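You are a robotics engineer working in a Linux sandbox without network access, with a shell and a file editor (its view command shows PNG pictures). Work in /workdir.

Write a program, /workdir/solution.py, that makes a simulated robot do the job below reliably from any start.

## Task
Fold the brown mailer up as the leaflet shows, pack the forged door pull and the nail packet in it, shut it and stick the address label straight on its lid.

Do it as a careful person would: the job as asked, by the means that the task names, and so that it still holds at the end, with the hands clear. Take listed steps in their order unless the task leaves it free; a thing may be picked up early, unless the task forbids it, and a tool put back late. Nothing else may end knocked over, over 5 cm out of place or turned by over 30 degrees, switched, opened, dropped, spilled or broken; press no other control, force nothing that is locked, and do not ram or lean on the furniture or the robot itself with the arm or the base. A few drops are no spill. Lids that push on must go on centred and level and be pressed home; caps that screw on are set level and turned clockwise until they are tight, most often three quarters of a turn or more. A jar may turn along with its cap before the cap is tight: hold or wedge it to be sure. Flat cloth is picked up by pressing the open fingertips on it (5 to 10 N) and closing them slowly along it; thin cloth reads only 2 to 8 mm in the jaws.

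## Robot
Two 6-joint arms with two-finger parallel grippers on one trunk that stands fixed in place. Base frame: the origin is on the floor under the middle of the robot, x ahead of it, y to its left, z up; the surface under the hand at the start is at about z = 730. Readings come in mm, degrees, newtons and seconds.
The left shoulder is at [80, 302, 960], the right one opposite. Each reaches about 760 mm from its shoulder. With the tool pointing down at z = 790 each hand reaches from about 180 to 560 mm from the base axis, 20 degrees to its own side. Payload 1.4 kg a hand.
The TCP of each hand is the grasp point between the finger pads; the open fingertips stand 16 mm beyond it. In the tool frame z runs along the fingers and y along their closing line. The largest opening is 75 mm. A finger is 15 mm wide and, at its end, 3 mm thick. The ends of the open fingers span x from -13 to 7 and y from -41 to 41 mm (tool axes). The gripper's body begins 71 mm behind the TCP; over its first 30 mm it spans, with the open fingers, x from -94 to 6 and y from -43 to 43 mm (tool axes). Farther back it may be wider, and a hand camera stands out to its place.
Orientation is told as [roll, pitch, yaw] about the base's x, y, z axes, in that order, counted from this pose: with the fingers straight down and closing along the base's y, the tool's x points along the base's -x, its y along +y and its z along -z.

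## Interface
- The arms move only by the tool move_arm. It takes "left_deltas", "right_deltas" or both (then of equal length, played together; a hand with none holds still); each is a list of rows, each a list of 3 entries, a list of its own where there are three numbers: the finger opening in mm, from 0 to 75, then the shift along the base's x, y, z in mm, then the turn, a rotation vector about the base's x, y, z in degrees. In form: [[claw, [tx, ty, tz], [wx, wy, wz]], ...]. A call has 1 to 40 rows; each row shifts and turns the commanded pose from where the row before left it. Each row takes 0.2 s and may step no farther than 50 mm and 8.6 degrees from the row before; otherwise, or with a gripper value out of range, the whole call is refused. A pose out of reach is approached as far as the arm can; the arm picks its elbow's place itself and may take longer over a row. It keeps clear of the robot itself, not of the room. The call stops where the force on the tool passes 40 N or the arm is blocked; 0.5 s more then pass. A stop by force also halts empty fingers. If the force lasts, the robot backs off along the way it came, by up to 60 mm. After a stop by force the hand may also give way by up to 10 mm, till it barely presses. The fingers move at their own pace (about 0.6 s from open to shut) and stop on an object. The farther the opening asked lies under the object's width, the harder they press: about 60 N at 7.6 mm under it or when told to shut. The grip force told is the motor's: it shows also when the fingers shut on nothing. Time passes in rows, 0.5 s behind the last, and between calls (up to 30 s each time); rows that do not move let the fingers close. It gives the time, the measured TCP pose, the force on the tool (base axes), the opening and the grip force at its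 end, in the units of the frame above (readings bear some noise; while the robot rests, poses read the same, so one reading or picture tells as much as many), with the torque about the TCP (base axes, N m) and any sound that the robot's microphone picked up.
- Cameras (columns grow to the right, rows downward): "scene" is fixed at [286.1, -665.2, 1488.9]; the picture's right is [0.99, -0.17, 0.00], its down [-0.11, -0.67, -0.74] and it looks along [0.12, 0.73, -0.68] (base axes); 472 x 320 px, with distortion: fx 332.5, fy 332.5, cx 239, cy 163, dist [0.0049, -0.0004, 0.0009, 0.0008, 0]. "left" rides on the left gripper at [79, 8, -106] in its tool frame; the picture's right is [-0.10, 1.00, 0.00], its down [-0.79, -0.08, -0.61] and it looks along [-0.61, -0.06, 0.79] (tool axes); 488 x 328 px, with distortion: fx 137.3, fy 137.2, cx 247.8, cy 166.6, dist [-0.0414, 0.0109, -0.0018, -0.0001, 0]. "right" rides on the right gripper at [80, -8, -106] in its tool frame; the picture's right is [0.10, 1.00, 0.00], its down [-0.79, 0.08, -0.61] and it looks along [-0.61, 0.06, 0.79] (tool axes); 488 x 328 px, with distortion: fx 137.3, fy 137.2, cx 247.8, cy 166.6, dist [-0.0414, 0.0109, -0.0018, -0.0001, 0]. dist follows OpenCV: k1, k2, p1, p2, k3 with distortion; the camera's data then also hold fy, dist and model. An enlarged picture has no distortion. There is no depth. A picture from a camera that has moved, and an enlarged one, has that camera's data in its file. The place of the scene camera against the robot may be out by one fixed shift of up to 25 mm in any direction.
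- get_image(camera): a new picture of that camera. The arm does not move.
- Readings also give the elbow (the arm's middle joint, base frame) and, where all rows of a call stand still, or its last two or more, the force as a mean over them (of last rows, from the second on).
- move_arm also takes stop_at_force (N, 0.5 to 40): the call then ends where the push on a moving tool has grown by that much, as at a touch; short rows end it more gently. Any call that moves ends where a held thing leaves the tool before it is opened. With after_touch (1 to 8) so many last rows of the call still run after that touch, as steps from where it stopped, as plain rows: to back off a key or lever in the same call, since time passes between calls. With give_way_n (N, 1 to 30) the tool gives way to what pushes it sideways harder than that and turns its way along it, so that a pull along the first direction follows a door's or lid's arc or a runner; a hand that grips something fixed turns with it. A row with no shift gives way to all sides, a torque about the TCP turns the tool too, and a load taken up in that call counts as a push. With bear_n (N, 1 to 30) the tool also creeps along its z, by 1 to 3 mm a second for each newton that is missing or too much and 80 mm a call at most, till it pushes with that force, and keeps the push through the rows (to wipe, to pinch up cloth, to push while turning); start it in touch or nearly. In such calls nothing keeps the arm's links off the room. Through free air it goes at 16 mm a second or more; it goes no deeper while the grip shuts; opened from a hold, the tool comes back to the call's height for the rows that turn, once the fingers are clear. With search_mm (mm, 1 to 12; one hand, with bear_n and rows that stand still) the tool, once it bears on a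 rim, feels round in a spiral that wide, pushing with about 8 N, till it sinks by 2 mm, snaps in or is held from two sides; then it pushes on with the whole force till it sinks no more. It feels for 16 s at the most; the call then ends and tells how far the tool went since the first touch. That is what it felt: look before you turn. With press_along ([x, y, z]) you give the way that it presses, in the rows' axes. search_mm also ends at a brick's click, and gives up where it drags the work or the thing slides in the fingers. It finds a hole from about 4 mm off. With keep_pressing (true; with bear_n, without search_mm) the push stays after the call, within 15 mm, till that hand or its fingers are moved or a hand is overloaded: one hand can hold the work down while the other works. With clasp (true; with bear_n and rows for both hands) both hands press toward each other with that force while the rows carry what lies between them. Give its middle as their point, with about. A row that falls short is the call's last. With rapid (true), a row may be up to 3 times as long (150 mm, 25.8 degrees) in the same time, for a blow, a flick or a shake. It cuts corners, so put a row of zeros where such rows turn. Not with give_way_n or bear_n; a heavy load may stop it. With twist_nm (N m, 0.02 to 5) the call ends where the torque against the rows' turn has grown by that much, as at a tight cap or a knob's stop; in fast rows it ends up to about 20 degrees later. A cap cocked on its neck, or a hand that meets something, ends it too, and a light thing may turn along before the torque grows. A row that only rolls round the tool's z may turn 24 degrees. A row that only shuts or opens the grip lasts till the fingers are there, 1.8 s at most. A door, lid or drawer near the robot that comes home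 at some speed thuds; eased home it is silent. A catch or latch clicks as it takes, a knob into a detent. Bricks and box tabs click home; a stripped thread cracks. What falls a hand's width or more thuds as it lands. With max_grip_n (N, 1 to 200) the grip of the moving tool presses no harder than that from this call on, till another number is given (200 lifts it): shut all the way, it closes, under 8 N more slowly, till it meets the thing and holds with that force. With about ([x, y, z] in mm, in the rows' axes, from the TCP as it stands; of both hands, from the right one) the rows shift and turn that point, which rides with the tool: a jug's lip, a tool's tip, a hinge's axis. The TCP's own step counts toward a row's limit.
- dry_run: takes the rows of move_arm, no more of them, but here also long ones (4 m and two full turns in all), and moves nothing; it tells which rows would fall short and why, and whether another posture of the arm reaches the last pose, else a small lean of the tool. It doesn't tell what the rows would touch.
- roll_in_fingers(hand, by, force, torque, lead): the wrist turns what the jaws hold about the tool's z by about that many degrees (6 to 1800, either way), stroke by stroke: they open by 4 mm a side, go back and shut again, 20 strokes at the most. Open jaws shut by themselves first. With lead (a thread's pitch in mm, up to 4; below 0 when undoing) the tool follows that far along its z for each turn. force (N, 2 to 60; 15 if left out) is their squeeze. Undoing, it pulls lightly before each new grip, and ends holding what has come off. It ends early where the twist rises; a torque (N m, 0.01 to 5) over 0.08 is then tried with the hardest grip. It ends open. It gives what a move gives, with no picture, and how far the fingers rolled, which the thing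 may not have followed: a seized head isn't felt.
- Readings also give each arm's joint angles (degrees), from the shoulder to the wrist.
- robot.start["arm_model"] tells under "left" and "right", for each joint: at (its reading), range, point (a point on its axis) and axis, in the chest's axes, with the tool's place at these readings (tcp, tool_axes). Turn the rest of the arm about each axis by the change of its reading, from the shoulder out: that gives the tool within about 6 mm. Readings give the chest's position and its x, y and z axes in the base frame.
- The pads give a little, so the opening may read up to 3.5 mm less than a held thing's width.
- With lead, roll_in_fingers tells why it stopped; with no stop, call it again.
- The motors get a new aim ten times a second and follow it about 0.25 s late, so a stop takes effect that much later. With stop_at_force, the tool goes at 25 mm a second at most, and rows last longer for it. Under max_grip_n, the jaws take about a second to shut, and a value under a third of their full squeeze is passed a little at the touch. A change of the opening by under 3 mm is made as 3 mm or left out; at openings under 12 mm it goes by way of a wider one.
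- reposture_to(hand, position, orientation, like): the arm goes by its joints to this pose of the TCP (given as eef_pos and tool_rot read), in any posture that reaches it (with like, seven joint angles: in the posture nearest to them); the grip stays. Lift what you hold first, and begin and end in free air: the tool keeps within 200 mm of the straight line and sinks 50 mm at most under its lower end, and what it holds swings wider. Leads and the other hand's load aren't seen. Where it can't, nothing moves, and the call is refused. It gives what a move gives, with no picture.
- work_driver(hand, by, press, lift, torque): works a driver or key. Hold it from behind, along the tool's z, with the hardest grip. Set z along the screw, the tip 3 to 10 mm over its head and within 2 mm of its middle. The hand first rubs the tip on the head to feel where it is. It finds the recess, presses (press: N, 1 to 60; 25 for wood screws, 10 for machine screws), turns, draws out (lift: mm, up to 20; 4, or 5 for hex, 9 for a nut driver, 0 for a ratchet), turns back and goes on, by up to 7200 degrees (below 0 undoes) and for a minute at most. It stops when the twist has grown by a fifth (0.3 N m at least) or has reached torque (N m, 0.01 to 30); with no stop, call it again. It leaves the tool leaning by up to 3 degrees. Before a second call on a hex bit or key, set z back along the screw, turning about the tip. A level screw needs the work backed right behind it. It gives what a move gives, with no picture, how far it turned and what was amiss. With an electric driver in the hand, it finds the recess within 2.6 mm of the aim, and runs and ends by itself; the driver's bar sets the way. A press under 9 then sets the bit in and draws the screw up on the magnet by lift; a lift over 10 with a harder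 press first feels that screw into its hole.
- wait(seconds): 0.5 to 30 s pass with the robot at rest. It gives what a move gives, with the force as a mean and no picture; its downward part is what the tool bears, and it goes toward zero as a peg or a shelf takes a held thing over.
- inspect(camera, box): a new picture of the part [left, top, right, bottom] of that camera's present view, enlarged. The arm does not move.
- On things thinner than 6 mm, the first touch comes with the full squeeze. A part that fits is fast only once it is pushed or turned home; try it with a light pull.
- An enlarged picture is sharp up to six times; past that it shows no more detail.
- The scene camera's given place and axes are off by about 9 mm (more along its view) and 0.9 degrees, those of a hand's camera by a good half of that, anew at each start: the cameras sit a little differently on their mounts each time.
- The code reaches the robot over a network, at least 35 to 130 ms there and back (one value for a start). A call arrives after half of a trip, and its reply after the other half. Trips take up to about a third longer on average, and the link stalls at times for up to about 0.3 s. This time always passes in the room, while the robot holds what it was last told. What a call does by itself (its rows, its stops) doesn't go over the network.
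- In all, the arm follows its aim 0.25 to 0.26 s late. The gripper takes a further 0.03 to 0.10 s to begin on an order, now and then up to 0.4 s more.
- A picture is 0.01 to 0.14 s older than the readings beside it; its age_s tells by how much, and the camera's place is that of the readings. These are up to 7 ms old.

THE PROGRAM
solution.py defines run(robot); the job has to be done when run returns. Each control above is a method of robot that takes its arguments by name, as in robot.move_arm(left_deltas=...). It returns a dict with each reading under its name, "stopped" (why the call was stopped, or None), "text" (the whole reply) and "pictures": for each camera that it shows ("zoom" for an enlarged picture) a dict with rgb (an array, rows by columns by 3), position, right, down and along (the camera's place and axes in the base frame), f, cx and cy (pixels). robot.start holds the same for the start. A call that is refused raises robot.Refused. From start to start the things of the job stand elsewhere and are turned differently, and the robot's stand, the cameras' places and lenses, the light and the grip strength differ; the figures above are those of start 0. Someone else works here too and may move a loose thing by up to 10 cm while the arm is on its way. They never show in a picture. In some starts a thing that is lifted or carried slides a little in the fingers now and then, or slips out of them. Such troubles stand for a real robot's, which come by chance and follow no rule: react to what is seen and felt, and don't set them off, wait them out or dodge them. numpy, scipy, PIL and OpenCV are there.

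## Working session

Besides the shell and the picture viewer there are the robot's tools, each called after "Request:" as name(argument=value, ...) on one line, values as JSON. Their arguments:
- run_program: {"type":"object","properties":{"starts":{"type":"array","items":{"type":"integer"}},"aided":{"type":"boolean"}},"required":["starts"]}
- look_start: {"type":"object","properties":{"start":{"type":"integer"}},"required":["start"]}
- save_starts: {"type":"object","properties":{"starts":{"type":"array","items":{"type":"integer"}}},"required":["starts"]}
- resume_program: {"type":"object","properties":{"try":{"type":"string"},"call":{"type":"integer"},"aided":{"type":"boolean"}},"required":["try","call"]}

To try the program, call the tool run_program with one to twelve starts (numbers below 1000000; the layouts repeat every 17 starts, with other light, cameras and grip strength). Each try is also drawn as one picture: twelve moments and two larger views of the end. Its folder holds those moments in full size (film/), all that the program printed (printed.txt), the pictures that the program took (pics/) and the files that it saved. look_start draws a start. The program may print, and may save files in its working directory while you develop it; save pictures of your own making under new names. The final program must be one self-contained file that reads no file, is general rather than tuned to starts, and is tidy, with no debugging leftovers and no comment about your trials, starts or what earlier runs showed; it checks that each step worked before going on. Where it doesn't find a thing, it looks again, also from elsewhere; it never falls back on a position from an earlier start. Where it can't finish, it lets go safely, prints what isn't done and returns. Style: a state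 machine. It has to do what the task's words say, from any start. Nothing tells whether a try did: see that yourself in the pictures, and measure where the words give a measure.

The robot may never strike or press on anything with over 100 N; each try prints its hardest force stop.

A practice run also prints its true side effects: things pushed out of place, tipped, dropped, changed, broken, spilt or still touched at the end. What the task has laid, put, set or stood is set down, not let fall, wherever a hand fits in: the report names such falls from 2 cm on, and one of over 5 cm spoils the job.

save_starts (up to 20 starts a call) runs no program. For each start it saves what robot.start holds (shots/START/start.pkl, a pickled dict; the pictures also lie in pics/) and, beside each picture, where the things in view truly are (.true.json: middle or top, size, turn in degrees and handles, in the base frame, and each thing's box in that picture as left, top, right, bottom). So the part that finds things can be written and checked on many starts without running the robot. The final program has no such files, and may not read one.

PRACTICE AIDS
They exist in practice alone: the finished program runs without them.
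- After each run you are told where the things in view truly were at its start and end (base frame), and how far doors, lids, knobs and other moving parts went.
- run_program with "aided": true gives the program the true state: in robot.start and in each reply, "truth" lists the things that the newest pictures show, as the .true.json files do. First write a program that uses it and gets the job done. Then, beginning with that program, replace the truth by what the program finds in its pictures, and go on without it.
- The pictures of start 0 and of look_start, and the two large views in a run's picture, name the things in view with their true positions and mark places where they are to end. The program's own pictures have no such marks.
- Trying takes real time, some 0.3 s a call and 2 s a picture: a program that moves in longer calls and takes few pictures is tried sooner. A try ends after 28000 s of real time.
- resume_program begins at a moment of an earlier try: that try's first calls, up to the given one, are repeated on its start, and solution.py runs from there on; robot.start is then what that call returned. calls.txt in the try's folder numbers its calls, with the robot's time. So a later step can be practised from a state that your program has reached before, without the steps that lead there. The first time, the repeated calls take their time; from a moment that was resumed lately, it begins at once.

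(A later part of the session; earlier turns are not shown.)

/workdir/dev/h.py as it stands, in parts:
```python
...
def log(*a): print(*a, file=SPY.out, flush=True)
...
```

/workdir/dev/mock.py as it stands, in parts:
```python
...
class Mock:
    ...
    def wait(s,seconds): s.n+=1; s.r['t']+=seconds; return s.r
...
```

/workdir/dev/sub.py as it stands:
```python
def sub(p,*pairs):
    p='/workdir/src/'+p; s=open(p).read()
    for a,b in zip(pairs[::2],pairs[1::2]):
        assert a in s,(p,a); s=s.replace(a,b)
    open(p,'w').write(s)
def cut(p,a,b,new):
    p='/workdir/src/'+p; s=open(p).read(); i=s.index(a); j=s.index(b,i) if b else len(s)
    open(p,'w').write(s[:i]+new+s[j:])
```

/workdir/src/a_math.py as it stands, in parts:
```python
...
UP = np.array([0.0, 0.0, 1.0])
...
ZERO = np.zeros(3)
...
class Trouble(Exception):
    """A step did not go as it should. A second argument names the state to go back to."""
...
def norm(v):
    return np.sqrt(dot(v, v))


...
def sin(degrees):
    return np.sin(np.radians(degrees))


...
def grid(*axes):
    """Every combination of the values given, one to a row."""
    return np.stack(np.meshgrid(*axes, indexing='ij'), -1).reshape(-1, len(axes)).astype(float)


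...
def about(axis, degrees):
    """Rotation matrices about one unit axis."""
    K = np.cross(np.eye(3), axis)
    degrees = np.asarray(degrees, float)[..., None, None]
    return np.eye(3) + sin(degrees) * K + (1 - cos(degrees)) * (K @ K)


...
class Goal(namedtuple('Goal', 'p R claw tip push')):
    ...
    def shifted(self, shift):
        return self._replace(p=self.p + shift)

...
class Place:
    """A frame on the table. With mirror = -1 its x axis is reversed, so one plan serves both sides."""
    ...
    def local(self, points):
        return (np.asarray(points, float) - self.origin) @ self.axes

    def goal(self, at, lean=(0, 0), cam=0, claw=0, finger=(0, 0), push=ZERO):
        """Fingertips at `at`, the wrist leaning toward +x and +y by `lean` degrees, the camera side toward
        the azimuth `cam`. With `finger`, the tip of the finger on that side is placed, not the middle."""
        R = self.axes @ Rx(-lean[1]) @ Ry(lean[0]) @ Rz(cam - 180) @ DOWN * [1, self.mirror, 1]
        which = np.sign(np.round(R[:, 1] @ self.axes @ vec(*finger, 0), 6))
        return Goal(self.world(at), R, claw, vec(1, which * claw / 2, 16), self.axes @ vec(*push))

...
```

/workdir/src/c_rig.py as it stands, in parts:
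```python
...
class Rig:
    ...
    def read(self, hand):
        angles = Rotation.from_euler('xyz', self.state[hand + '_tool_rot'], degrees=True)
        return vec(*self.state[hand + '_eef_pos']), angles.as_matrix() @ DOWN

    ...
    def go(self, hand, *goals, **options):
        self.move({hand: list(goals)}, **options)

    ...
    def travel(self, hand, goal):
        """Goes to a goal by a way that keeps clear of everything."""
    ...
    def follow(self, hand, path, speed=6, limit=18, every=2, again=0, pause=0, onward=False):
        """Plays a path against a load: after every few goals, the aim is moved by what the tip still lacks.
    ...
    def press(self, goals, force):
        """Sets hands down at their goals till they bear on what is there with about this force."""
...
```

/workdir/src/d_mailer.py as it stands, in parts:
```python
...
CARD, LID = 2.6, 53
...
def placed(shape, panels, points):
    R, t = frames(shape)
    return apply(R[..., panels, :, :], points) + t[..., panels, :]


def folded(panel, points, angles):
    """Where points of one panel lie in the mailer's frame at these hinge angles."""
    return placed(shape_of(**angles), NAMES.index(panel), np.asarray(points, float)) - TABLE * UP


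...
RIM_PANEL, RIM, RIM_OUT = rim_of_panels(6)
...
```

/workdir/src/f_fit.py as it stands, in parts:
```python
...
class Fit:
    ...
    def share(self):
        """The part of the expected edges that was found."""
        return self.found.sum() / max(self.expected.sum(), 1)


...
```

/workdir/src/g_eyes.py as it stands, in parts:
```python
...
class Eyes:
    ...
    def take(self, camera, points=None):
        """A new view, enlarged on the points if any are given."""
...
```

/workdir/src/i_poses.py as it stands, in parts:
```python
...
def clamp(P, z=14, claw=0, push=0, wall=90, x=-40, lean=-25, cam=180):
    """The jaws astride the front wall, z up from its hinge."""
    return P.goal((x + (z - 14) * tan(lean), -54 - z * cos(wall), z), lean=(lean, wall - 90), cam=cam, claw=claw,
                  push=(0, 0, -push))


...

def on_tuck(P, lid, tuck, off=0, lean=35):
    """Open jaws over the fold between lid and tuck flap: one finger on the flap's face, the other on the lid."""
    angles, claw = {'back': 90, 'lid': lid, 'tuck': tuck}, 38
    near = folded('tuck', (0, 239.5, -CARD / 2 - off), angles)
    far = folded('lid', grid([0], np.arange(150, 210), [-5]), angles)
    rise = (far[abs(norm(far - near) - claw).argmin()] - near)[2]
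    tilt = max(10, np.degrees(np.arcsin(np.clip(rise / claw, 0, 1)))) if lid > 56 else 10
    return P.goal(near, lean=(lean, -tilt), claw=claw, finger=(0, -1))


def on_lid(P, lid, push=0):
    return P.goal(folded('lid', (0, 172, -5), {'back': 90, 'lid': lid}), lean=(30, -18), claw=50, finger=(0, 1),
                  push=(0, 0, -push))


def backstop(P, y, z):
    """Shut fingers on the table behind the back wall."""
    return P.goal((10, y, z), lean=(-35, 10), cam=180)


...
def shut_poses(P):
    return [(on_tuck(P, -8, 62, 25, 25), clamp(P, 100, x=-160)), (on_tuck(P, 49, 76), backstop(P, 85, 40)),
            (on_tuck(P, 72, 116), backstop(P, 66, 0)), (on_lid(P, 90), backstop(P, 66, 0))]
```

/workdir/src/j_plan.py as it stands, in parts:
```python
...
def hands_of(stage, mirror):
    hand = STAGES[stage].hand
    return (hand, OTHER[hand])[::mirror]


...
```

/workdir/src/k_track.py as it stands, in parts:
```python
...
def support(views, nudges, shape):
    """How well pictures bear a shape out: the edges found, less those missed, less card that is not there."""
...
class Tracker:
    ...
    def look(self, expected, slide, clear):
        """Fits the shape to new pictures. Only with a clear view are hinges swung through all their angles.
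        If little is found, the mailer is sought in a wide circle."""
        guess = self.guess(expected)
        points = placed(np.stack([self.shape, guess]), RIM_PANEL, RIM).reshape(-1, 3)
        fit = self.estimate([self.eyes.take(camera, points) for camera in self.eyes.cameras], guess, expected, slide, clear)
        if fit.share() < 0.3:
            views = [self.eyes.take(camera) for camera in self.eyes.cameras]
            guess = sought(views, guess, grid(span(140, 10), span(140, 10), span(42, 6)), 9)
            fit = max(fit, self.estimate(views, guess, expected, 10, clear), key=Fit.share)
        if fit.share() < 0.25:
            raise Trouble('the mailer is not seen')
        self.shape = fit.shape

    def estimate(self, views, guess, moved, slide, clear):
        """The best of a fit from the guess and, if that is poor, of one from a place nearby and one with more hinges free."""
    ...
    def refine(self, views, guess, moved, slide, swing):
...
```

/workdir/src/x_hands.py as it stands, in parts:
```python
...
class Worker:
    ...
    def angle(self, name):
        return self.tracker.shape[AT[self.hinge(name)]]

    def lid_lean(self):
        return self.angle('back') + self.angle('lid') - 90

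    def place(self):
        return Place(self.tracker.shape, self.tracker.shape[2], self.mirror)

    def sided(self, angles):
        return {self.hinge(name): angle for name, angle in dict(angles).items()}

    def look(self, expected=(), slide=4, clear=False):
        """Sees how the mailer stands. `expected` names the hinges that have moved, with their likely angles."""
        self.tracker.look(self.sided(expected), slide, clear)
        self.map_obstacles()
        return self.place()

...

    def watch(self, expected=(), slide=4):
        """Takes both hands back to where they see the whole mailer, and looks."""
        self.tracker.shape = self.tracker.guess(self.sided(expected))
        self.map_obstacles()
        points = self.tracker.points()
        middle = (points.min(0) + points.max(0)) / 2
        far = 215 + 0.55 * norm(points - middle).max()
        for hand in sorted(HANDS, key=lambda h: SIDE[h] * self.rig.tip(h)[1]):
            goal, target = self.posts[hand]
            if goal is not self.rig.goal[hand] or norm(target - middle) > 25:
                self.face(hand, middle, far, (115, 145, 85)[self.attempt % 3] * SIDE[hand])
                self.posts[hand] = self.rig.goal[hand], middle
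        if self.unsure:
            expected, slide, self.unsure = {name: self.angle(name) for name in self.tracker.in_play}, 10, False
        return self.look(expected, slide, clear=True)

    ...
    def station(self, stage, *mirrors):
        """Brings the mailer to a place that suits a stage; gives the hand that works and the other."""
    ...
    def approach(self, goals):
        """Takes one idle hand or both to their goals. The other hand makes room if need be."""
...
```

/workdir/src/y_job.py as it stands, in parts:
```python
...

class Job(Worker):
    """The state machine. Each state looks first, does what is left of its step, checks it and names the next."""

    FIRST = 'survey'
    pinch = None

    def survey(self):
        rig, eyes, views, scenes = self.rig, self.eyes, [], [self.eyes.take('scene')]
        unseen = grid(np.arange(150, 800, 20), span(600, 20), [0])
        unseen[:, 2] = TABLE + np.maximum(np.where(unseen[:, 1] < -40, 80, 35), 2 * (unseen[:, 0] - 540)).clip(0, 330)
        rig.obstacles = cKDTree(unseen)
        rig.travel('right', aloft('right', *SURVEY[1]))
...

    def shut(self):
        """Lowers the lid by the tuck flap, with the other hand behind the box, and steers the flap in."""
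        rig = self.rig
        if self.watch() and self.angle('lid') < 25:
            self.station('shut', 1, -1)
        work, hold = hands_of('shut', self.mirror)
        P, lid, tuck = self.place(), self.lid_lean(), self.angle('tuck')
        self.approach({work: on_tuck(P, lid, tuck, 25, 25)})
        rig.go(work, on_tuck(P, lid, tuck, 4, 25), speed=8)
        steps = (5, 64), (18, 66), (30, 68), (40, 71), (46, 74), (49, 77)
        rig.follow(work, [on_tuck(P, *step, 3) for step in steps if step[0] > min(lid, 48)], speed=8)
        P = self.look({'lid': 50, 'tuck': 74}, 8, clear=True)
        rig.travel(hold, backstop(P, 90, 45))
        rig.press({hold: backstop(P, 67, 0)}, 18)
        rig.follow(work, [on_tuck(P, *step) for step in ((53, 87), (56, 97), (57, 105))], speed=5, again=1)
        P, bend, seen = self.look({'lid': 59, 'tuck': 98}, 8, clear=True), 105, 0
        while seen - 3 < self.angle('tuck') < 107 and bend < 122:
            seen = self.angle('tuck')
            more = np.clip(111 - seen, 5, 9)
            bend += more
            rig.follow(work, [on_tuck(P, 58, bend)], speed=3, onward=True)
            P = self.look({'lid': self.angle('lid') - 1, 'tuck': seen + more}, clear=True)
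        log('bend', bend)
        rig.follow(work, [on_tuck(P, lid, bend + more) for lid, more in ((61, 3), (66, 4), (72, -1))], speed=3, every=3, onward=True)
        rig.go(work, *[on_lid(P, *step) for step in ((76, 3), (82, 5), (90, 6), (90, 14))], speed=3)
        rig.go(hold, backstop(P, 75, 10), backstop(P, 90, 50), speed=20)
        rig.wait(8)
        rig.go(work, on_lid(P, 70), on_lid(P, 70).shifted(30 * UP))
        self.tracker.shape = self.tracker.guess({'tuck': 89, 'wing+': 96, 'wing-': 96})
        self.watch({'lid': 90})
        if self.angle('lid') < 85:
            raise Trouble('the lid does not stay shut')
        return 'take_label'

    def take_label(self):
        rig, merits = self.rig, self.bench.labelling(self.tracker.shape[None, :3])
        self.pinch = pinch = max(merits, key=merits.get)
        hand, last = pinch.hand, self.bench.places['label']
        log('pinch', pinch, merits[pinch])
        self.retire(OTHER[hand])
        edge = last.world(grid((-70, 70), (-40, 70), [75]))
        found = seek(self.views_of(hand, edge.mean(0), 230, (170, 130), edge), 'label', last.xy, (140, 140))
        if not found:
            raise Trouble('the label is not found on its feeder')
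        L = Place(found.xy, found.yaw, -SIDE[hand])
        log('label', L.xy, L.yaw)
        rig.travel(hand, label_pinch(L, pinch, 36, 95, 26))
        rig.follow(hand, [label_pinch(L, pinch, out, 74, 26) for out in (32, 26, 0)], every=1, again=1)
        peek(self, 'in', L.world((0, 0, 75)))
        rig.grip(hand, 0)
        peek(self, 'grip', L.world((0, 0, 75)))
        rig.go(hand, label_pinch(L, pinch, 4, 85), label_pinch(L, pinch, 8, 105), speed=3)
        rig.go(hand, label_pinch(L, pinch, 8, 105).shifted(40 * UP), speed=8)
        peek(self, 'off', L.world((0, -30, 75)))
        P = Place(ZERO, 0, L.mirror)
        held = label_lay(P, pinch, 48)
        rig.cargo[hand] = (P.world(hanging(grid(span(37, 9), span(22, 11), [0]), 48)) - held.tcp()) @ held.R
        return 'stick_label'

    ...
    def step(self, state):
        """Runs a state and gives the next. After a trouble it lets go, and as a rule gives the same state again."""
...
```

```bash
cd /workdir && export OMP_NUM_THREADS=1 && python3 - <<'EOF'
exec(open('/workdir/dev/sub.py').read())
cut('y_job.py','    def shut(self):','    def take_label(self):','''    def shut(self):
        """Gets the tuck flap into the box and presses the lid home."""
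        rig = self.rig
        self.watch(rivals=LID_RESTS if self.attempt else ())
        if self.angle('lid') < 25:
            self.station('shut', 1, -1)
        work, hold = hands_of('shut', self.mirror)
        if self.angle('lid') > 62 and self.angle('tuck') > 80:
            self.approach({work: on_lid(self.place(), self.angle('lid')).shifted(35 * UP)})
        else:
            self.steer_in(work, hold)
        P = self.place()
        rig.go(work, *[on_lid(P, lid, push) for lid, push in ((78, 4), (84, 6), (90, 8), (90, 16))], speed=4)
        rig.wait(8)
        rig.go(work, on_lid(P, 90).shifted(15 * UP), on_lid(P, 90).shifted(70 * UP), speed=12)
        self.watch({**LID_RESTS[0], 'wing+': 96, 'wing-': 96}, rivals=LID_RESTS[1:])
        if self.angle('lid') < 87:
            raise Trouble('the lid does not stay shut')
        return 'take_label'

    def steer_in(self, work, hold):
        """Lowers the lid by the tuck flap and bends that in behind the front wall, with the other hand as a stop
        behind the box. Ends with a finger on the lid."""
        rig, P, lid, tuck = self.rig, self.place(), self.lid_lean(), self.angle('tuck')
        self.approach({work: on_tuck(P, lid, tuck, 25, 25)})
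        rig.go(work, on_tuck(P, lid, tuck, 4, 25), speed=8)
        angles = [*np.arange(lid + 12, 44, 12), max(lid, 47)]
        rig.follow(work, [on_tuck(P, angle, tuck + (angle - lid) / 9, 3) for angle in angles], speed=8)
        P = self.look({'lid': angles[-1], 'tuck': tuck + 4}, 8, clear=True)
        rig.travel(hold, backstop(P, 90, 45))
        rig.press({hold: backstop(P, 67, 0)}, 18)
        bends = np.linspace(self.angle('tuck') + 8, 105, 5)
        rig.follow(work, [on_tuck(P, np.interp(bend, (70, 105), (49, 56)), bend) for bend in bends], speed=5, every=1,
                   again=1, limit=22, onward=True)
        P, bend, seen = self.look({'lid': 58, 'tuck': 100}, 8, clear=True), 105, 0
        while seen - 3 < self.angle('tuck') < 107 and bend < 122:
            seen = self.angle('tuck')
            more = np.clip(111 - seen, 5, 9)
            bend += more
            rig.follow(work, [on_tuck(P, 57, bend)], speed=3, onward=True)
            P = self.look({'lid': self.angle('lid') - 1, 'tuck': seen + more}, clear=True)
        log('bend', bend)
        rig.follow(work, [on_tuck(P, lid, bend + more) for lid, more in ((61, 3), (66, 4), (72, -1))], speed=3, every=3,
                   onward=True)
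        rig.go(work, *[on_lid(P, 73, 4, *step) for step in ((33, 42), (24, 48), (14, 55), (5, 62), (0, 66))], speed=3, spin=3)
        rig.go(hold, backstop(P, 75, 10), backstop(P, 90, 50), speed=20)

''')
sub('y_job.py',"\n\n\nclass Job(","""
# How a lid that has been let go may stand: shut, ajar with its flap inside, with the flap on the front wall, or open.
LID_RESTS = [{'lid': lid, 'tuck': tuck} for lid, tuck in ((91, 88), (70, 100), (52, 62), (28, 72))]


class Job(""")
sub('i_poses.py',"""    tilt = max(10, np.degrees(np.arcsin(np.clip(rise / claw, 0, 1)))) if lid > 56 else 10
""","""    tilt = max(10, np.degrees(np.arcsin(np.clip(rise / claw, 0, 1))))
""","""def on_lid(P, lid, push=0):
    return P.goal(folded('lid', (0, 172, -5), {'back': 90, 'lid': lid}), lean=(30, -18), claw=50, finger=(0, 1),
                  push=(0, 0, -push))""",'''def on_lid(P, lid, push=0, tilt=0, claw=66):
    """The far one of the open fingers on the lid. With the jaws level, the near one passes before the box."""
    return P.goal(folded('lid', (0, 173, -5), {'back': 90, 'lid': lid}), lean=(33, -tilt), claw=claw, finger=(0, 1),
                  push=(0, 0, -push))''')
sub('x_hands.py',"def look(self, expected=(), slide=4, clear=False):","def look(self, expected=(), slide=4, clear=False, rivals=()):",
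'''with their likely angles."""
        self.tracker.look(self.sided(expected), slide, clear)''','''with their likely angles,
        and `rivals` lists other sets of angles that may have come about."""
        self.tracker.look(self.sided(expected), slide, clear, rivals)''',
"def watch(self, expected=(), slide=4):","def watch(self, expected=(), slide=4, rivals=()):",
"return self.look(expected, slide, clear=True)","return self.look(expected, slide, True, rivals)")
cut('k_track.py',"    def look(self","        if fit.share() < 0.3:",'''    def look(self, expected, slide, clear, rivals):
        """Fits the shape to new pictures. Only with a clear view are hinges swung through all their angles.
        If little is found, the mailer is sought in a wide circle."""
        guess, others = self.guess(expected), [self.guess(angles) for angles in rivals]
        points = placed(np.stack([self.shape, guess, *others]), RIM_PANEL, RIM).reshape(-1, 3)
        views = [self.eyes.take(camera, points) for camera in self.eyes.cameras]
        fit = self.estimate(views, guess, expected, slide, clear)
        if rivals:
            others = [self.refine(views, other, angles, slide, False) for other, angles in zip(others, rivals)]
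            fit = max(fit, *others, key=lambda fit: support(views, fit.nudges, fit.shape))
''')
EOF
cat > /tmp/q.py <<'EOF'
exec(open('/workdir/dev/env.py').read())
P=Place(ZERO,0)
for s in ((-3,60,4,25),(20,62,3),(35,64,3),(47,65,3),(49,73),(51,81),(53,89),(55,97),(56,105),(57,114),(61,117),(66,118),(72,113)):
    g=on_tuck(P,*s); print(s,P.local(g.p)[1:].round(),P.local(g.p+g.R@(g.tip*[0,-2,0]))[1:].round(),round(np.degrees(np.arcsin(abs(g.R[2,1])))),end='; ')
for s in ((73,4,33,42),(73,4,24,48),(73,4,14,55),(73,4,5,62),(73,4,0,66),(90,)):
    g=on_lid(P,*s); print(s,P.local(g.p+g.R@(g.tip*[0,-2,0]))[1:].round(),P.local(g.p)[1:].round(),end='; ')
EOF
python3 /tmp/q.py; cat src/x_hands.py src/y_job.py | grep -n "def shut\|def steer_in\|def take_label"
```

```text
(-3, 60, 4, 25) [ 37. 177.] [ 75. 184.] 10; (20, 62, 3) [-11. 159.] [ 27. 166.] 10; (35, 64, 3) [-36. 137.] [  1. 144.] 10; (47, 65, 3) [-52. 116.] [-14. 123.] 10; (49, 73) [-51. 106.] [-15. 119.] 20; (51, 81) [-50.  99.] [-16. 115.] 26; (53, 89) [-49.  92.] [-16. 111.] 29; (55, 97) [-47.  86.] [-14. 106.] 32; (56, 105) [-44.  83.] [-11. 102.] 31; (57, 114) [-40.  80.] [-6. 97.] 28; (61, 117) [-40.  73.] [-7. 92.] 29; (66, 118) [-41.  65.] [-9. 86.] 33; (72, 113) [-44.  55.] [-16.  80.] 42; (73, 4, 33, 42) [-45.  54.] [-10.  77.]; (73, 4, 24, 48) [-53.  57.] [-10.  77.]; (73, 4, 14, 55) [-63.  64.] [-10.  77.]; (73, 4, 5, 62) [-71.  72.] [-10.  77.]; (73, 4, 0, 66) [-76.  77.] [-10.  77.]; (90,) [-80.  57.] [-14.  57.]; 614:    def shut(self):
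634:    def steer_in(self, work, hold):
661:    def take_label(self):
```

```bash
cd /workdir && sed -i 's/((33, 42), (24, 48), (14, 55), (5, 62), (0, 66))\], speed=3, spin=3)/((33, 41), (23, 45), (13, 52), (5, 60), (0, 66))], speed=3, spin=3)/' src/y_job.py && STOP=take_label TRIES=1 SNAP="'shut',621,629,'scene'" TRUTH=0 ./b 088_start23 724
```

```text
undefined T0 in save
undefined T0 in run
```

Request:
resume_program(try="088_start23", call=724, aided=true)

```text
start 23: the program ran to its end; ended at 1442 s after 87 calls; force stops 0; side effects: none; picture: runs/090_start23/film.png
truly, at the start (base frame, mm): brown mailer middle [431.0, -50.0, 731.0], turned -57.0 degrees; forged door pull middle [513.0, 173.0, 744.0], turned 11.0 degrees; brown mailer inside top [435.0, -48.0, 733.0], turned -57.0 degrees; nail packet middle [330.0, 217.0, 739.0], turned -38.0 degrees; address label middle [514.0, -289.0, 805.0], turned -121.0 degrees; brown mailer left inner wall middle [337.0, 93.0, 731.0], turned to 0.0 degrees (shut 90.0, open 0.0); brown mailer left wall top middle [353.0, 69.0, 731.0], turned to 0.0 degrees (shut 90.0, open 0.0); brown mailer left outer wall middle [369.0, 45.0, 731.0], turned to -0.0 degrees (shut 90.0, open 0.0); brown mailer left front ear middle [306.0, -2.0, 731.0], turned to -0.0 degrees (shut 90.0, open 0.0); brown mailer left back ear middle [437.0, 83.0, 731.0], turned to 0.0 degrees (shut 90.0, open 0.0); brown mailer front wall middle [365.0, -94.0, 731.0], turned to 0.0 degrees (shut 90.0, open 0.0); brown mailer left lid wing middle [512.0, 117.0, 731.0], turned to 0.0 degrees (shut 90.0, open 0.0); brown mailer back wall middle [498.0, -6.0, 731.0], turned to -0.0 degrees (shut 90.0, open 0.0);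 brown mailer right front ear middle [425.0, -184.0, 731.0], turned to -0.0 degrees (shut 90.0, open 0.0); brown mailer lid middle [563.0, 36.0, 731.0], turned to -0.0 degrees (shut 90.0, open 0.0); brown mailer right outer wall middle [494.0, -145.0, 731.0], turned to -0.0 degrees (shut 90.0, open 0.0)
truly, at the end (base frame, mm): brown mailer middle [417.0, 29.0, 731.0], turned -93.0 degrees; address label middle [514.0, -289.0, 805.0], turned -121.0 degrees; brown mailer left wall top middle [421.0, 114.0, 782.0], turned to 91.3 degrees (shut 90.0, open 0.0); brown mailer left lid wing middle [421.0, 104.0, 762.0], turned to 95.0 degrees (shut 90.0, open 0.0); brown mailer left inner wall middle [421.0, 110.0, 757.0], turned to 87.9 degrees (shut 90.0, open 0.0); brown mailer left outer wall middle [421.0, 117.0, 757.0], turned to 89.4 degrees (shut 90.0, open 0.0); brown mailer lid middle [418.0, 29.0, 780.0], turned to 91.0 degrees (shut 90.0, open 0.0); brown mailer right wall top middle [414.0, -57.0, 783.0], turned to 88.4 degrees (shut 90.0, open 0.0); brown mailer right lid wing middle [414.0, -47.0, 762.0], turned to 94.1 degrees (shut 90.0, open 0.0); brown mailer front wall middle [363.0, 31.0, 757.0], turned to 89.0 degrees (shut 90.0, open 0.0); brown mailer tuck flap middle [366.0, 31.0, 756.0], turned to 88.5 degrees (shut 90.0, open 0.0); brown mailer right outer wall middle [413.0, -60.0, 757.0], turned to 89.4 degrees (shut 90.0, open 0.0); brown mailer back wall middle [471.0, 26.0, 757.0], turned to 91.5 degrees (shut 90.0, open 0.0); mailer leaflet middle [792.0, 68.0, 863.0], turned -94.0 degrees; label feeder middle [565.0, -321.0, 767.0], turned -121.0 degrees
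truly, parts that move: brown mailer left inner wall turns from 90 (shut) to 0 (open) degrees: 0 at the start, 0 to 87.9 on the way, 87.9 at the end; brown mailer left wall top turns from 90 (shut) to 0 (open) degrees: 0 at the start, 0 to 91.5 on the way, 91.3 at the end; brown mailer left outer wall turns from 90 (shut) to 0 (open) degrees: -0 at the start, -0 to 89.5 on the way, 89.4 at the end; brown mailer left front ear turns from 90 (shut) to 0 (open) degrees: -0 at the start, -0 to 89.5 on the way, 89.4 at the end; brown mailer left back ear turns from 90 (shut) to 0 (open) degrees: 0 at the start, 0 to 89.5 on the way, 89.5 at the end; brown mailer front wall turns from 90 (shut) to 0 (open) degrees: 0 at the start, 0 to 89.6 on the way, 89 at the end; brown mailer left lid wing turns from 90 (shut) to 0 (open) degrees: 0 at the start, 0 to 95.1 on the way, 95 at the end; brown mailer back wall turns from 90 (shut) to 0 (open) degrees: -0 at the start, -0 to 91.5 on the way, 91.5 at the end
take_label @811 cpu 30 wall 171
```

```bash
cd /workdir && grep -E "^#|bend" runs/090_start23/trace.txt | sed -E 's/ fr[0-9]+ ba[0-9]+//; s/ fe\+.*ERR/ ERR/' | tail -14; python3 dev/tp.py 090_start23 | head -1
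```

```text
#782 [418.  29.] -93.0 tips [ 7 65 -3] [ -1 -41  86]
#785 steer_in (424,31,-92) li54 tu106 ERR [ 1.4 -0.5  0. ] 0.58 tuck:-11 
#787 [418.  29.] -93.0 tuck flap:115 tips [ 9 64 -3] [  0 -44  84]
#790 steer_in (424,31,-92) li55 tu115 ERR [ 1.9 -0.   0. ] 0.61 
bend 114.0
#792 [418.  29.] -93.0 lid:72 tuck flap:112 tips [ 9 63 -3] [  0 -40  82]
#794 [418.  29.] -93.0 lid:68 tuck flap:103 tips [ 9 63 -3] [-2 -6 83]
#796 [418.  29.] -93.0 tips [ 9 63 -3] [-1 -6 75]
#798 [418.  29.] -93.0 lid:91 tuck flap:88 tips [11 90 49] [-1 -6 74]
#800 [418.  29.] -93.0 tips [ 9 86 49] [  0 -13  48]
#802 [417.  29.] -93.0 tips [ 9 86 49] [  0 -14  49]
#805 [417.  29.] -93.0 tips [ 9 86 49] [  4 -46 143]
#808 [417.  29.] -93.0 tips [ 1 89 62] [ 35 -34 179]
#811 watch (423,31,-92) li91 tu88 ERR [ 1.5 -0.5  0.1] 0.73 tuck:-8 
start23 (43,69) tip[-61 120] r40 n10 far-3 | (54,106) tip[-43  84] r29 n-0 far6 | (55,115) tip[-38  82] r29 n-1 far7
```

```bash
cd /workdir && grep -E "^#|bend" runs/090_start23/trace.txt | sed -E 's/ fr[0-9]+ ba[0-9]+//; s/ fe\+.*ERR/ ERR/' | head -n -14 | tail -18
```

```text
#730 watch (416,116,-88) li-3 tu56 ERR [ 1.3 -0.9 -0.6] 0.79 
#746 watch (414,27,-89) li-3 tu56 ERR [ 1.4  0.  -0.5] 0.82 
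#748 [408.  25.] -90.0 tips [-47 -20 245] [ 60 -88 232]
#750 [408.  25.] -90.0 tips [-490  -76  233] [ 68 -90 209]
#752 [408.  25.] -90.0 tips [-490  -76  233] [ -1  54 193]
#754 [408.  25.] -90.0 lid:14 tuck flap:68 tips [-490  -76  233] [  2  38 176]
#756 [413.  28.] -92.0 lid:37 tuck flap:70 tips [-490  -76  233] [  0  -9 160]
#758 [417.  28.] -93.0 lid:43 tips [-490  -76  233] [ -3 -49 128]
#761 steer_in (423,30,-92) li43 tu69 ERR [ 0.5 -0.2 -0.5] 0.68 
#764 [417.  29.] -93.0 tips [-482 -109  233] [  2 -61 120]
#766 [417.  29.] -93.0 tips [15 95 42] [  3 -61 120]
#768 [417.  29.] -93.0 tips [ 7 65  6] [  3 -61 120]
#770 [417.  29.] -93.0 tips [ 8 66 -2] [  3 -61 120]
#772 [418.  29.] -93.0 lid:59 tips [ 7 66 -3] [  3 -61 120]
#774 [418.  29.] -93.0 lid:66 tips [ 7 66 -3] [  2 -75  93]
#776 [418.  29.] -93.0 lid:50 tuck flap:107 tips [ 7 66 -3] [  2 -77  82]
#778 [418.  29.] -93.0 tips [ 7 65 -3] [ -1 -39  91]
#780 [418.  29.] -93.0 tips [ 7 65 -3] [ -1 -39  88]
```

```bash
cd /workdir && export OMP_NUM_THREADS=1 && cat dev/cm.py; python3 dev/cm.py 090_start23 750 800 right; sed -n 1,135p src/b_arm.py | grep -n "def reading" -A22; grep -n "^LAG\|^STIFF\|^MOST_DROOP\|^FLEX" src/*.py
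```

```text
import sys; ARGS=sys.argv[1:]; sys.argv=sys.argv[:1]
exec(open('/workdir/dev/env.py').read())
run,lo,hi,h=ARGS[0],int(ARGS[1]),int(ARGS[2]),ARGS[3]
M=pickle.load(open(f'/workdir/runs/{run}/moves.pkl','rb')); job=load(f'/workdir/runs/{run}/ck_{checkpoints(run)[-1]}.pkl')['job']; rig=job.rig; arm=rig.arms[h]
for m in M:
    if lo<=m['n']<=hi and h+'_deltas' in m['k']:
        p,R=m['cmd'][h]
        for c,d,w in m['k'][h+'_deltas']: p=p+d; R=turn(np.array(w))@R
        rig.state=m['r']; q=rig.joints(h); qc,room=arm.solve(p,R); pm,Rm=rig.read(h)
        print(m['n'],len(m['k'][h+'_deltas']),'cmd',p,'miss',pm-p,turn_of(Rm@R.T),'qc',qc,'dq',q-qc,'room',round(room),'F',m['r'][h+'_wrist_force'],m['r'][h+'_moment'])
751 2 cmd [469.1  17.1 930.7] miss [-3.7 -4.7 -5.3] [-1.4  0.2  0.5] qc [ 36.9  42.4  58.8  56.7  75.4 -53.3] dq [ 0.1 -0.5  1.8 -0.1  0.8 -0.7] room 28 F [8.0, 5.3, 1.1] [-0.11, 0.0, 0.01]
753 8 cmd [421.7  15.2 910.1] miss [-2.8 -2.3 -3.2] [-0.4 -0.3  0.7] qc [ 37.6  27.4  90.   33.8  68.5 -50.6] dq [ 0.1 -0.5  1.3 -0.5  0.1 -0.9] room 54 F [7.3, 2.9, 0.5] [-0.03, 0.1, 0.11]
755 8 cmd [383.7  15.9 872.5] miss [-4.2  0.3  1.8] [ 0.5 -0.3  1. ] qc [ 41.1  23.9 104.3  21.9  70.5 -47.4] dq [ 0.2 -1.   1.2 -0.6 -0.6 -0.6] room 66 F [1.2, 1.0, 6.2] [-0.05, -0.09, 0.01]
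757 2 cmd [380.4  13.3 861.9] miss [-4.9  3.   4.3] [ 1.2 -0.4  1.1] qc [ 41.1  24.2 106.5  19.5  70.5 -47.3] dq [ 0.4 -1.3  1.3 -1.  -1.  -0.3] room 68 F [-1.3, -1.1, 5.3] [0.01, -0.02, 0.06]
771 3 cmd [385.7  19.3 849.6] miss [-26.2  -2.   -9.1] [-0.5  5.6  2.8] qc [ 45.7  22.3 117.2   1.1  82.5 -46.7] dq [ 0.6 -0.8  1.1  3.8 -4.3  0.5] room 58 F [-5.9, 0.2, 7.2] [-0.02, -0.03, 0.08]
773 5 cmd [405.9  20.3 850.4] miss [-48.6  -2.8 -20.5] [-0.7 11.5  2.2] qc [ 44.9  24.1 116.2  -2.   84.3 -50.3] dq [ 1.4 -0.8  1.6  7.1 -6.5  4.2] room 59 F [-22.0, -7.7, 7.6] [0.1, -0.21, -0.12]
775 1 cmd [407.2  20.7 847.6] miss [-14.9  -2.1  -7.1] [-0.4  3.3  0.7] qc [ 45.8  24.3 118.4  -6.3  86.8 -51.6] dq [ 0.4 -0.6  0.8  2.3 -1.8  1.2] room 57 F [-1.4, -0.5, 5.4] [-0.01, 0.22, 0.01]
777 2 cmd [402.   20.8 844.7] miss [-10.5  -2.1  -6.2] [-0.3  2.3  0.6] qc [ 46.6  24.  120.3  -8.6  87.9 -51.4] dq [ 0.3 -0.4  0.8  1.3 -1.3  0.7] room 55 F [1.1, 1.2, 1.6] [-0.02, 0.22, 0.03]
779 2 cmd [397.9  21.  837.7] miss [-8.4 -2.1 -1.6] [-0.7  0.8  0.7] qc [ 46.6  24.7 120.7  -9.   87.  -50.5] dq [ 0.5 -0.8  1.   0.9 -0.2 -0.1] room 54 F [-2.9, -4.2, 4.1] [0.01, 0.11, 0.04]
781 1 cmd [395.8  20.1 835.1] miss [-7.6 -1.2 -1.3] [-0.8  0.8  1. ] qc [ 46.8  24.7 121.4  -9.7  87.3 -50.2] dq [ 0.5 -0.7  0.6  1.3 -0.4 -0.4] room 54 F [-1.2, -0.6, 4.6] [-0.07, 0.16, 0.05]
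786 3 cmd [401.6  20.5 831.7] miss [-7.4 -2.2 -0.6] [-0.4  0.2  0.4] qc [ 44.8  26.4 117.5  -4.8  83.  -50.1] dq [ 0.5 -1.   1.5 -0.1  0.2  0.1] room 57 F [-8.4, -5.0, 2.8] [0.02, -0.05, 0.01]
791 11 cmd [394.3  20.8 806.7] miss [-11.2  -0.9  -6.4] [-0.3  2.6  0.9] qc [ 50.4  30.9 129.8 -31.6  96.  -55.7] dq [ 0.4 -0.5  0.8  1.7 -1.5  1.1] room 45 F [-2.8, -0.4, 4.6] [-0.01, 0.24, 0.04]
793 18 cmd [376.6  18.  816.5] miss [6.4 2.4 1.8] [ 0.4 -3.4  0.3] qc [ 39.8  35.7  97.3  26.6  65.6 -42.8] dq [ 0.4 -0.9  1.5 -3.1  1.8 -0.6] room 61 F [-3.6, -2.5, 1.3] [0.01, -0.15, 0.03]
797 13 cmd [358.3   4.1 781.7] miss [16.9 14.9 10.8] [ 4.1 -5.5  1.9] qc [ 40.4  38.4 100.9  24.4  67.1 -41.1] dq [ 0.1 -1.3  0.8 -5.6 -0.2 -2. ] room 64 F [4.0, 1.5, 9.9] [0.07, -0.43, 0.12]
125:    def reading(self, goal):
126-        """The joint angles to aim at for a goal. A hand that would come too near the trunk leans away about its tip."""
127-        p, R = self.aimed(goal)
128-        balls = self.cover(self.solve(p, R)[0], goal.claw)
129-        lack = np.where(balls[:, 0] < 230, 4 + RADII - in_bounds(balls), 0)
130-        if lack.max() > 0:
131-            away = np.cross(balls[lack.argmax()] - goal.p, (1, 0, 0))
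132-            p, R = self.aimed(goal._replace(R=about(unit(away), min(12, np.degrees(lack.max() / norm(away)))) @ goal.R))
133-        q = self.solve(p, R)[0]
134-        _, _, A, P = self.forward(q)
135-        return q + np.degrees(dot(A, np.cross(p + R @ goal.tip - P, goal.push / 1000)) / JOINT_STIFFNESS)
src/b_arm.py:7:LAG = vec(0.07, 0.25, 0.2, 0.45, 0.55, 0.5)         # by which friction makes each joint trail, degrees
src/b_arm.py:8:MOST_DROOP = 2.5                                    # a joint that rests farther off has been given another aim
src/b_arm.py:9:FLEX = vec(0.05, 0.05, 0.15, 0.35, 0.35, 0.35)      # behind the encoders, degrees per N m
```

```bash
cd /workdir && export OMP_NUM_THREADS=1 && ./pv 090_start23 4 0.8 752 754 756 758 772 774 776 782
```

```text
(no output)
```

View /workdir/v/m.png

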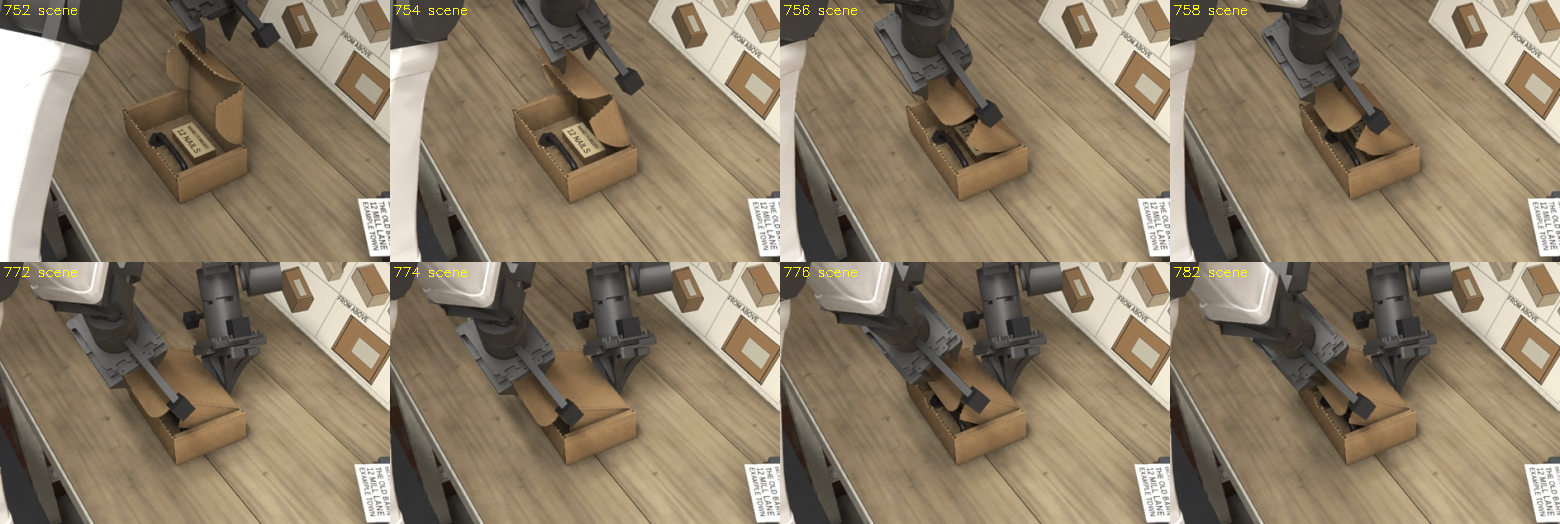

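```bash
cd /workdir && export OMP_NUM_THREADS=1 && python3 - <<'EOF'
exec(open('/workdir/dev/sub.py').read())
sub('i_poses.py',"tilt = max(10, np.degrees(np.arcsin(np.clip(rise / claw, 0, 1))))","tilt = max(np.clip(lid + tuck - 78, 10, 32), np.degrees(np.arcsin(np.clip(rise / claw, 0, 1))))",
'''"""Open jaws over the fold between lid and tuck flap: one finger on the flap's face, the other on the lid."""''',
'''"""Open jaws over the fold between lid and tuck flap: one finger on the flap's face, the other over the lid,
    and so high that it cannot catch in the fold."""''')
sub('y_job.py',"""speed=5, every=1,
                   again=1, limit=22, onward=True)""","""speed=5, every=1,
                   again=1)""")
EOF
STOP=take_label TRIES=1 SNAP="'shut',621,629,'scene'" TRUTH=0 ./b 088_start23 724
```

```text
undefined T0 in save
undefined T0 in run
```

Request:
resume_program(try="088_start23", call=724, aided=true)

```text
start 23: the program ran to its end; ended at 1455 s after 94 calls; force stops 0; side effects: none; picture: runs/091_start23/film.png
truly, at the start (base frame, mm): brown mailer middle [431.0, -50.0, 731.0], turned -57.0 degrees; forged door pull middle [513.0, 173.0, 744.0], turned 11.0 degrees; brown mailer inside top [435.0, -48.0, 733.0], turned -57.0 degrees; nail packet middle [330.0, 217.0, 739.0], turned -38.0 degrees; address label middle [514.0, -289.0, 805.0], turned -121.0 degrees; brown mailer left inner wall middle [337.0, 93.0, 731.0], turned to 0.0 degrees (shut 90.0, open 0.0); brown mailer left wall top middle [353.0, 69.0, 731.0], turned to 0.0 degrees (shut 90.0, open 0.0); brown mailer left outer wall middle [369.0, 45.0, 731.0], turned to -0.0 degrees (shut 90.0, open 0.0); brown mailer left front ear middle [306.0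, -2.0, 731.0], turned to -0.0 degrees (shut 90.0, open 0.0); brown mailer left back ear middle [437.0, 83.0, 731.0], turned to 0.0 degrees (shut 90.0, open 0.0); brown mailer front wall middle [365.0, -94.0, 731.0], turned to 0.0 degrees (shut 90.0, open 0.0); brown mailer left lid wing middle [512.0, 117.0, 731.0], turned to 0.0 degrees (shut 90.0, open 0.0); brown mailer back wall middle [498.0, -6.0, 731.0], turned to -0.0 degrees (shut 90.0, open 0.0); brown mailer right front ear middle [425.0, -184.0, 731.0], turned to -0.0 degrees (shut 90.0, open 0.0); brown mailer lid middle [563.0, 36.0, 731.0], turned to -0.0 degrees (shut 90.0, open 0.0); brown mailer right outer wall middle [494.0, -145.0, 731.0], turned to -0.0 degrees (shut 90.0, open 0.0)
truly, at the end (base frame, mm): brown mailer middle [378.0, 25.0, 731.0], turned -70.0 degrees; forged door pull middle [361.0, 18.0, 747.0], turned -73.0 degrees; brown mailer inside top [381.0, 26.0, 733.0], turned -70.0 degrees; nail packet middle [396.0, 35.0, 742.0], turned -72.0 degrees; address label middle [514.0, -289.0, 805.0], turned -121.0 degrees; brown mailer tuck flap middle [401.0, 33.0, 894.0], turned to 67.9 degrees (shut 90.0, open 0.0); brown mailer left lid wing middle [381.0, 106.0, 835.0], turned to 94.9 degrees (shut 90.0, open 0.0); brown mailer lid middle [424.0, 42.0, 835.0], turned to 3.5 degrees (shut 90.0, open 0.0); brown mailer right lid wing middle [433.0, -35.0, 835.0], turned to 94.0 degrees (shut 90.0, open 0.0); brown mailer left wall top middle [348.0, 105.0, 782.0], turned to 91.4 degrees (shut 90.0, open 0.0); brown mailer right wall top middle [407.0, -55.0, 783.0], turned to 88.4 degrees (shut 90.0, open 0.0); brown mailer left inner wall middle [349.0, 101.0, 757.0], turned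 to 87.8 degrees (shut 90.0, open 0.0); brown mailer left outer wall middle [347.0, 108.0, 757.0], turned to 89.4 degrees (shut 90.0, open 0.0); brown mailer back wall middle [428.0, 44.0, 757.0], turned to 90.6 degrees (shut 90.0, open 0.0); brown mailer front wall middle [327.0, 6.0, 757.0], turned to 89.6 degrees (shut 90.0, open 0.0); brown mailer right outer wall middle [408.0, -58.0, 757.0], turned to 89.4 degrees (shut 90.0, open 0.0)
truly, parts that move: brown mailer left inner wall turns from 90 (shut) to 0 (open) degrees: 0 at the start, 0 to 87.8 on the way, 87.8 at the end; brown mailer left wall top turns from 90 (shut) to 0 (open) degrees: 0 at the start, 0 to 91.5 on the way, 91.4 at the end; brown mailer left outer wall turns from 90 (shut) to 0 (open) degrees: -0 at the start, -0 to 89.5 on the way, 89.4 at the end; brown mailer left front ear turns from 90 (shut) to 0 (open) degrees: -0 at the start, -0 to 89.5 on the way, 89.5 at the end; brown mailer left back ear turns from 90 (shut) to 0 (open) degrees: 0 at the start, 0 to 89.5 on the way, 89.5 at the end; brown mailer front wall turns from 90 (shut) to 0 (open) degrees: 0 at the start, 0 to 89.7 on the way, 89.6 at the end; brown mailer left lid wing turns from 90 (shut) to 0 (open) degrees: 0 at the start, 0 to 95.1 on the way, 94.9 at the end; brown mailer back wall turns from 90 (shut) to 0 (open) degrees: -0 at the start, -0 to 91.5 on the way, 90.6 at the end
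shut: the lid does not stay shut
shut @818 cpu 33 wall 169
```

```bash
cd /workdir && grep -E "^#|bend" runs/091_start23/trace.txt | sed -E 's/ fr[0-9]+ ba[0-9]+//; s/ fe\+.*ERR/ ERR/; s/tips \[[^]]*\]//; s/ +/ /g' | tail -n +5 | tr '\n' ';'; python3 dev/tp.py 091_start23 | head -1
```

```text
#750 [408. 25.] -90.0 [ 68 -88 210];#752 [408. 25.] -90.0 tuck flap:58 [ -1 54 192];#754 [408. 25.] -90.0 lid:14 tuck flap:69 [ 0 39 176];#756 [408. 25.] -90.0 lid:24 tuck flap:80 [ -1 -8 160];#758 [408. 25.] -90.0 lid:26 [ -1 -48 124];#761 steer_in (414,27,-89) li26 tu80 ERR [ 0. 0.6 -0.7] 0.64 ;#764 [408. 25.] -90.0 [ -1 -50 119];#766 [408. 25.] -90.0 [ -2 -47 121];#768 [408. 25.] -90.0 [ -2 -47 121];#770 [408. 26.] -90.0 tuck flap:125 [ -2 -47 121];#772 [408. 26.] -90.0 tuck flap:120 [ -5 -41 101];#774 [408. 26.] -90.0 [ -5 -48 93];#776 [402. 26.] -88.0 lid:5 tuck flap:73 [ -3 -49 89];#778 [402. 26.] -88.0 tuck flap:70 [ 1 -49 82];#780 [402. 26.] -88.0 [ 2 -43 82];#783 steer_in (408,28,-87) li5 tu70 ERR [ 0.2 0.4 -0.4] 0.66 ;#785 [402. 26.] -88.0 [ -1 -38 83];#788 steer_in (408,28,-87) li5 tu70 ERR [ 0.8 0.1 -0.4] 0.68 ;#790 [402. 26.] -88.0 [ 3 -41 77];#793 steer_in (408,28,-87) li5 tu70 ERR [ 0.8 -0.3 -0.4] 0.70 ;bend 123.0;#795 [402. 26.] -88.0 [ 2 -34 79];#797 [398. 26.] -88.0 lid:-3 tuck flap:72 [ 5 -1 80];#799 [398. 26.] -88.0 [ -2 -14 74];#801 [398. 26.] -88.0 [ 0 -14 73];#803 [398. 26.] -88.0 [ 14 -29 39];#805 [398. 26.] -88.0 tuck flap:66 [ 15 -30 38];#808 [398. 26.] -88.0 [ 5 -46 144];#811 [378. 25.] -70.0 lid:4 [ 31 -36 181];#814 watch (384,26,-69) li4 tu68 ERR [ 0.8 1. -0.7] 0.73 ;start23 (26,80) tip[-50 119] r60 n-9 far-23 | (5,70) tip[-38  83] r60 n-90 far-53 | (5,70) tip[-41  77] r61 n-96 far-56 | (5,70) tip[-33  79] r54 n-93 far-49
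```

```bash
cd /workdir && export OMP_NUM_THREADS=1 && python3 - <<'EOF'
exec(open('/workdir/dev/sub.py').read())
cut('i_poses.py',"def on_tuck(","def on_lid(",'''def on_tuck(P, lid, tuck, off=0, lean=35):
    """Open jaws astride the fold between lid and tuck flap: one finger on the flap's face, the other on the lid,
    well behind the fold, in which it would catch."""
    angles, claw = {'back': 90, 'lid': lid, 'tuck': tuck}, 38
    near = folded('tuck', (0, np.interp(tuck, (62, 105), (227.5, 239.5)), -CARD / 2 - off), angles)
    far = folded('lid', grid([0], np.arange(150, 210), [-5]), angles)
    rise = (far[abs(norm(far - near) - claw).argmin()] - near)[2]
    tilt = np.degrees(np.arcsin(np.clip(rise / claw, sin(-20), 1)))
    return P.goal(near, lean=(lean, -tilt), claw=claw, finger=(0, -1))


''')
cut('y_job.py',"        angles = [*np.arange(lid + 12","        P, bend, seen =",'''        steps = (5, 82), (18, 79), (30, 75), (40, 71), (48, 68), (53, 66)
        rig.follow(work, [on_tuck(P, *step, 2) for step in steps if step[0] > min(lid, 50)], speed=8)
        P = self.look({'lid': 54, 'tuck': 68}, 8, clear=True)
        rig.travel(hold, backstop(P, 90, 45))
        rig.press({hold: backstop(P, 67, 0)}, 18)
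        rig.follow(work, [on_tuck(P, 55, bend) for bend in (75, 84, 92, 99, 105)], speed=5, every=1, again=1)
''')
sub('y_job.py',"rig.follow(work, [on_tuck(P, 57, bend)]","rig.follow(work, [on_tuck(P, 56, bend)]","self.look({'lid': 58, 'tuck': 100}","self.look({'lid': 56, 'tuck': 102}")
sub('i_poses.py',"(on_tuck(P, 49, 76), backstop(P, 85, 40)),","(on_tuck(P, 5, 82), clamp(P, 100, x=-160)),\n            (on_tuck(P, 53, 66), backstop(P, 85, 40)),")
EOF
cat > /tmp/q.py <<'EOF'
exec(open('/workdir/dev/env.py').read())
P=Place(ZERO,0)
for s in ((-3,60,25,25),(-3,60,4,25),(5,82,2),(18,79,2),(30,75,2),(40,71,2),(53,66,2),(55,75),(55,84),(55,92),(55,105),(56,114),(61,117),(66,118),(72,113)):
    g=on_tuck(P,*s); print(s,P.local(g.p)[1:].round(),P.local(g.p+g.R@(g.tip*[0,-2,0]))[1:].round(),round(np.degrees(np.arcsin(abs(g.R[2,1])))),end='; ')
EOF
python3 /tmp/q.py
STOP=take_label TRIES=1 SNAP="'shut',621,629,'scene'" TRUTH=0 ./b 088_start23 724
```

```text
(-3, 60, 25, 25) [ 59. 189.] [ 94. 176.] 20; (-3, 60, 4, 25) [ 47. 171.] [ 83. 158.] 20; (5, 82, 2) [ 22. 161.] [ 57. 148.] 20; (18, 79, 2) [ -1. 152.] [ 34. 139.] 20; (30, 75, 2) [-20. 140.] [ 16. 128.] 18; (40, 71, 2) [-34. 128.] [  4. 120.] 12; (53, 66, 2) [-48. 109.] [-10. 107.] 3; (55, 75) [-49.  99.] [-11. 104.] 7; (55, 84) [-48.  95.] [-12. 105.] 15; (55, 92) [-47.  91.] [-11. 104.] 20; (55, 105) [-43.  84.] [-10. 103.] 30; (56, 114) [-39.  81.] [-5. 98.] 27; (61, 117) [-40.  73.] [-7. 92.] 29; (66, 118) [-41.  65.] [-9. 86.] 33; (72, 113) [-44.  55.] [-16.  80.] 42; undefined T0 in save
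undefined T0 in run
```

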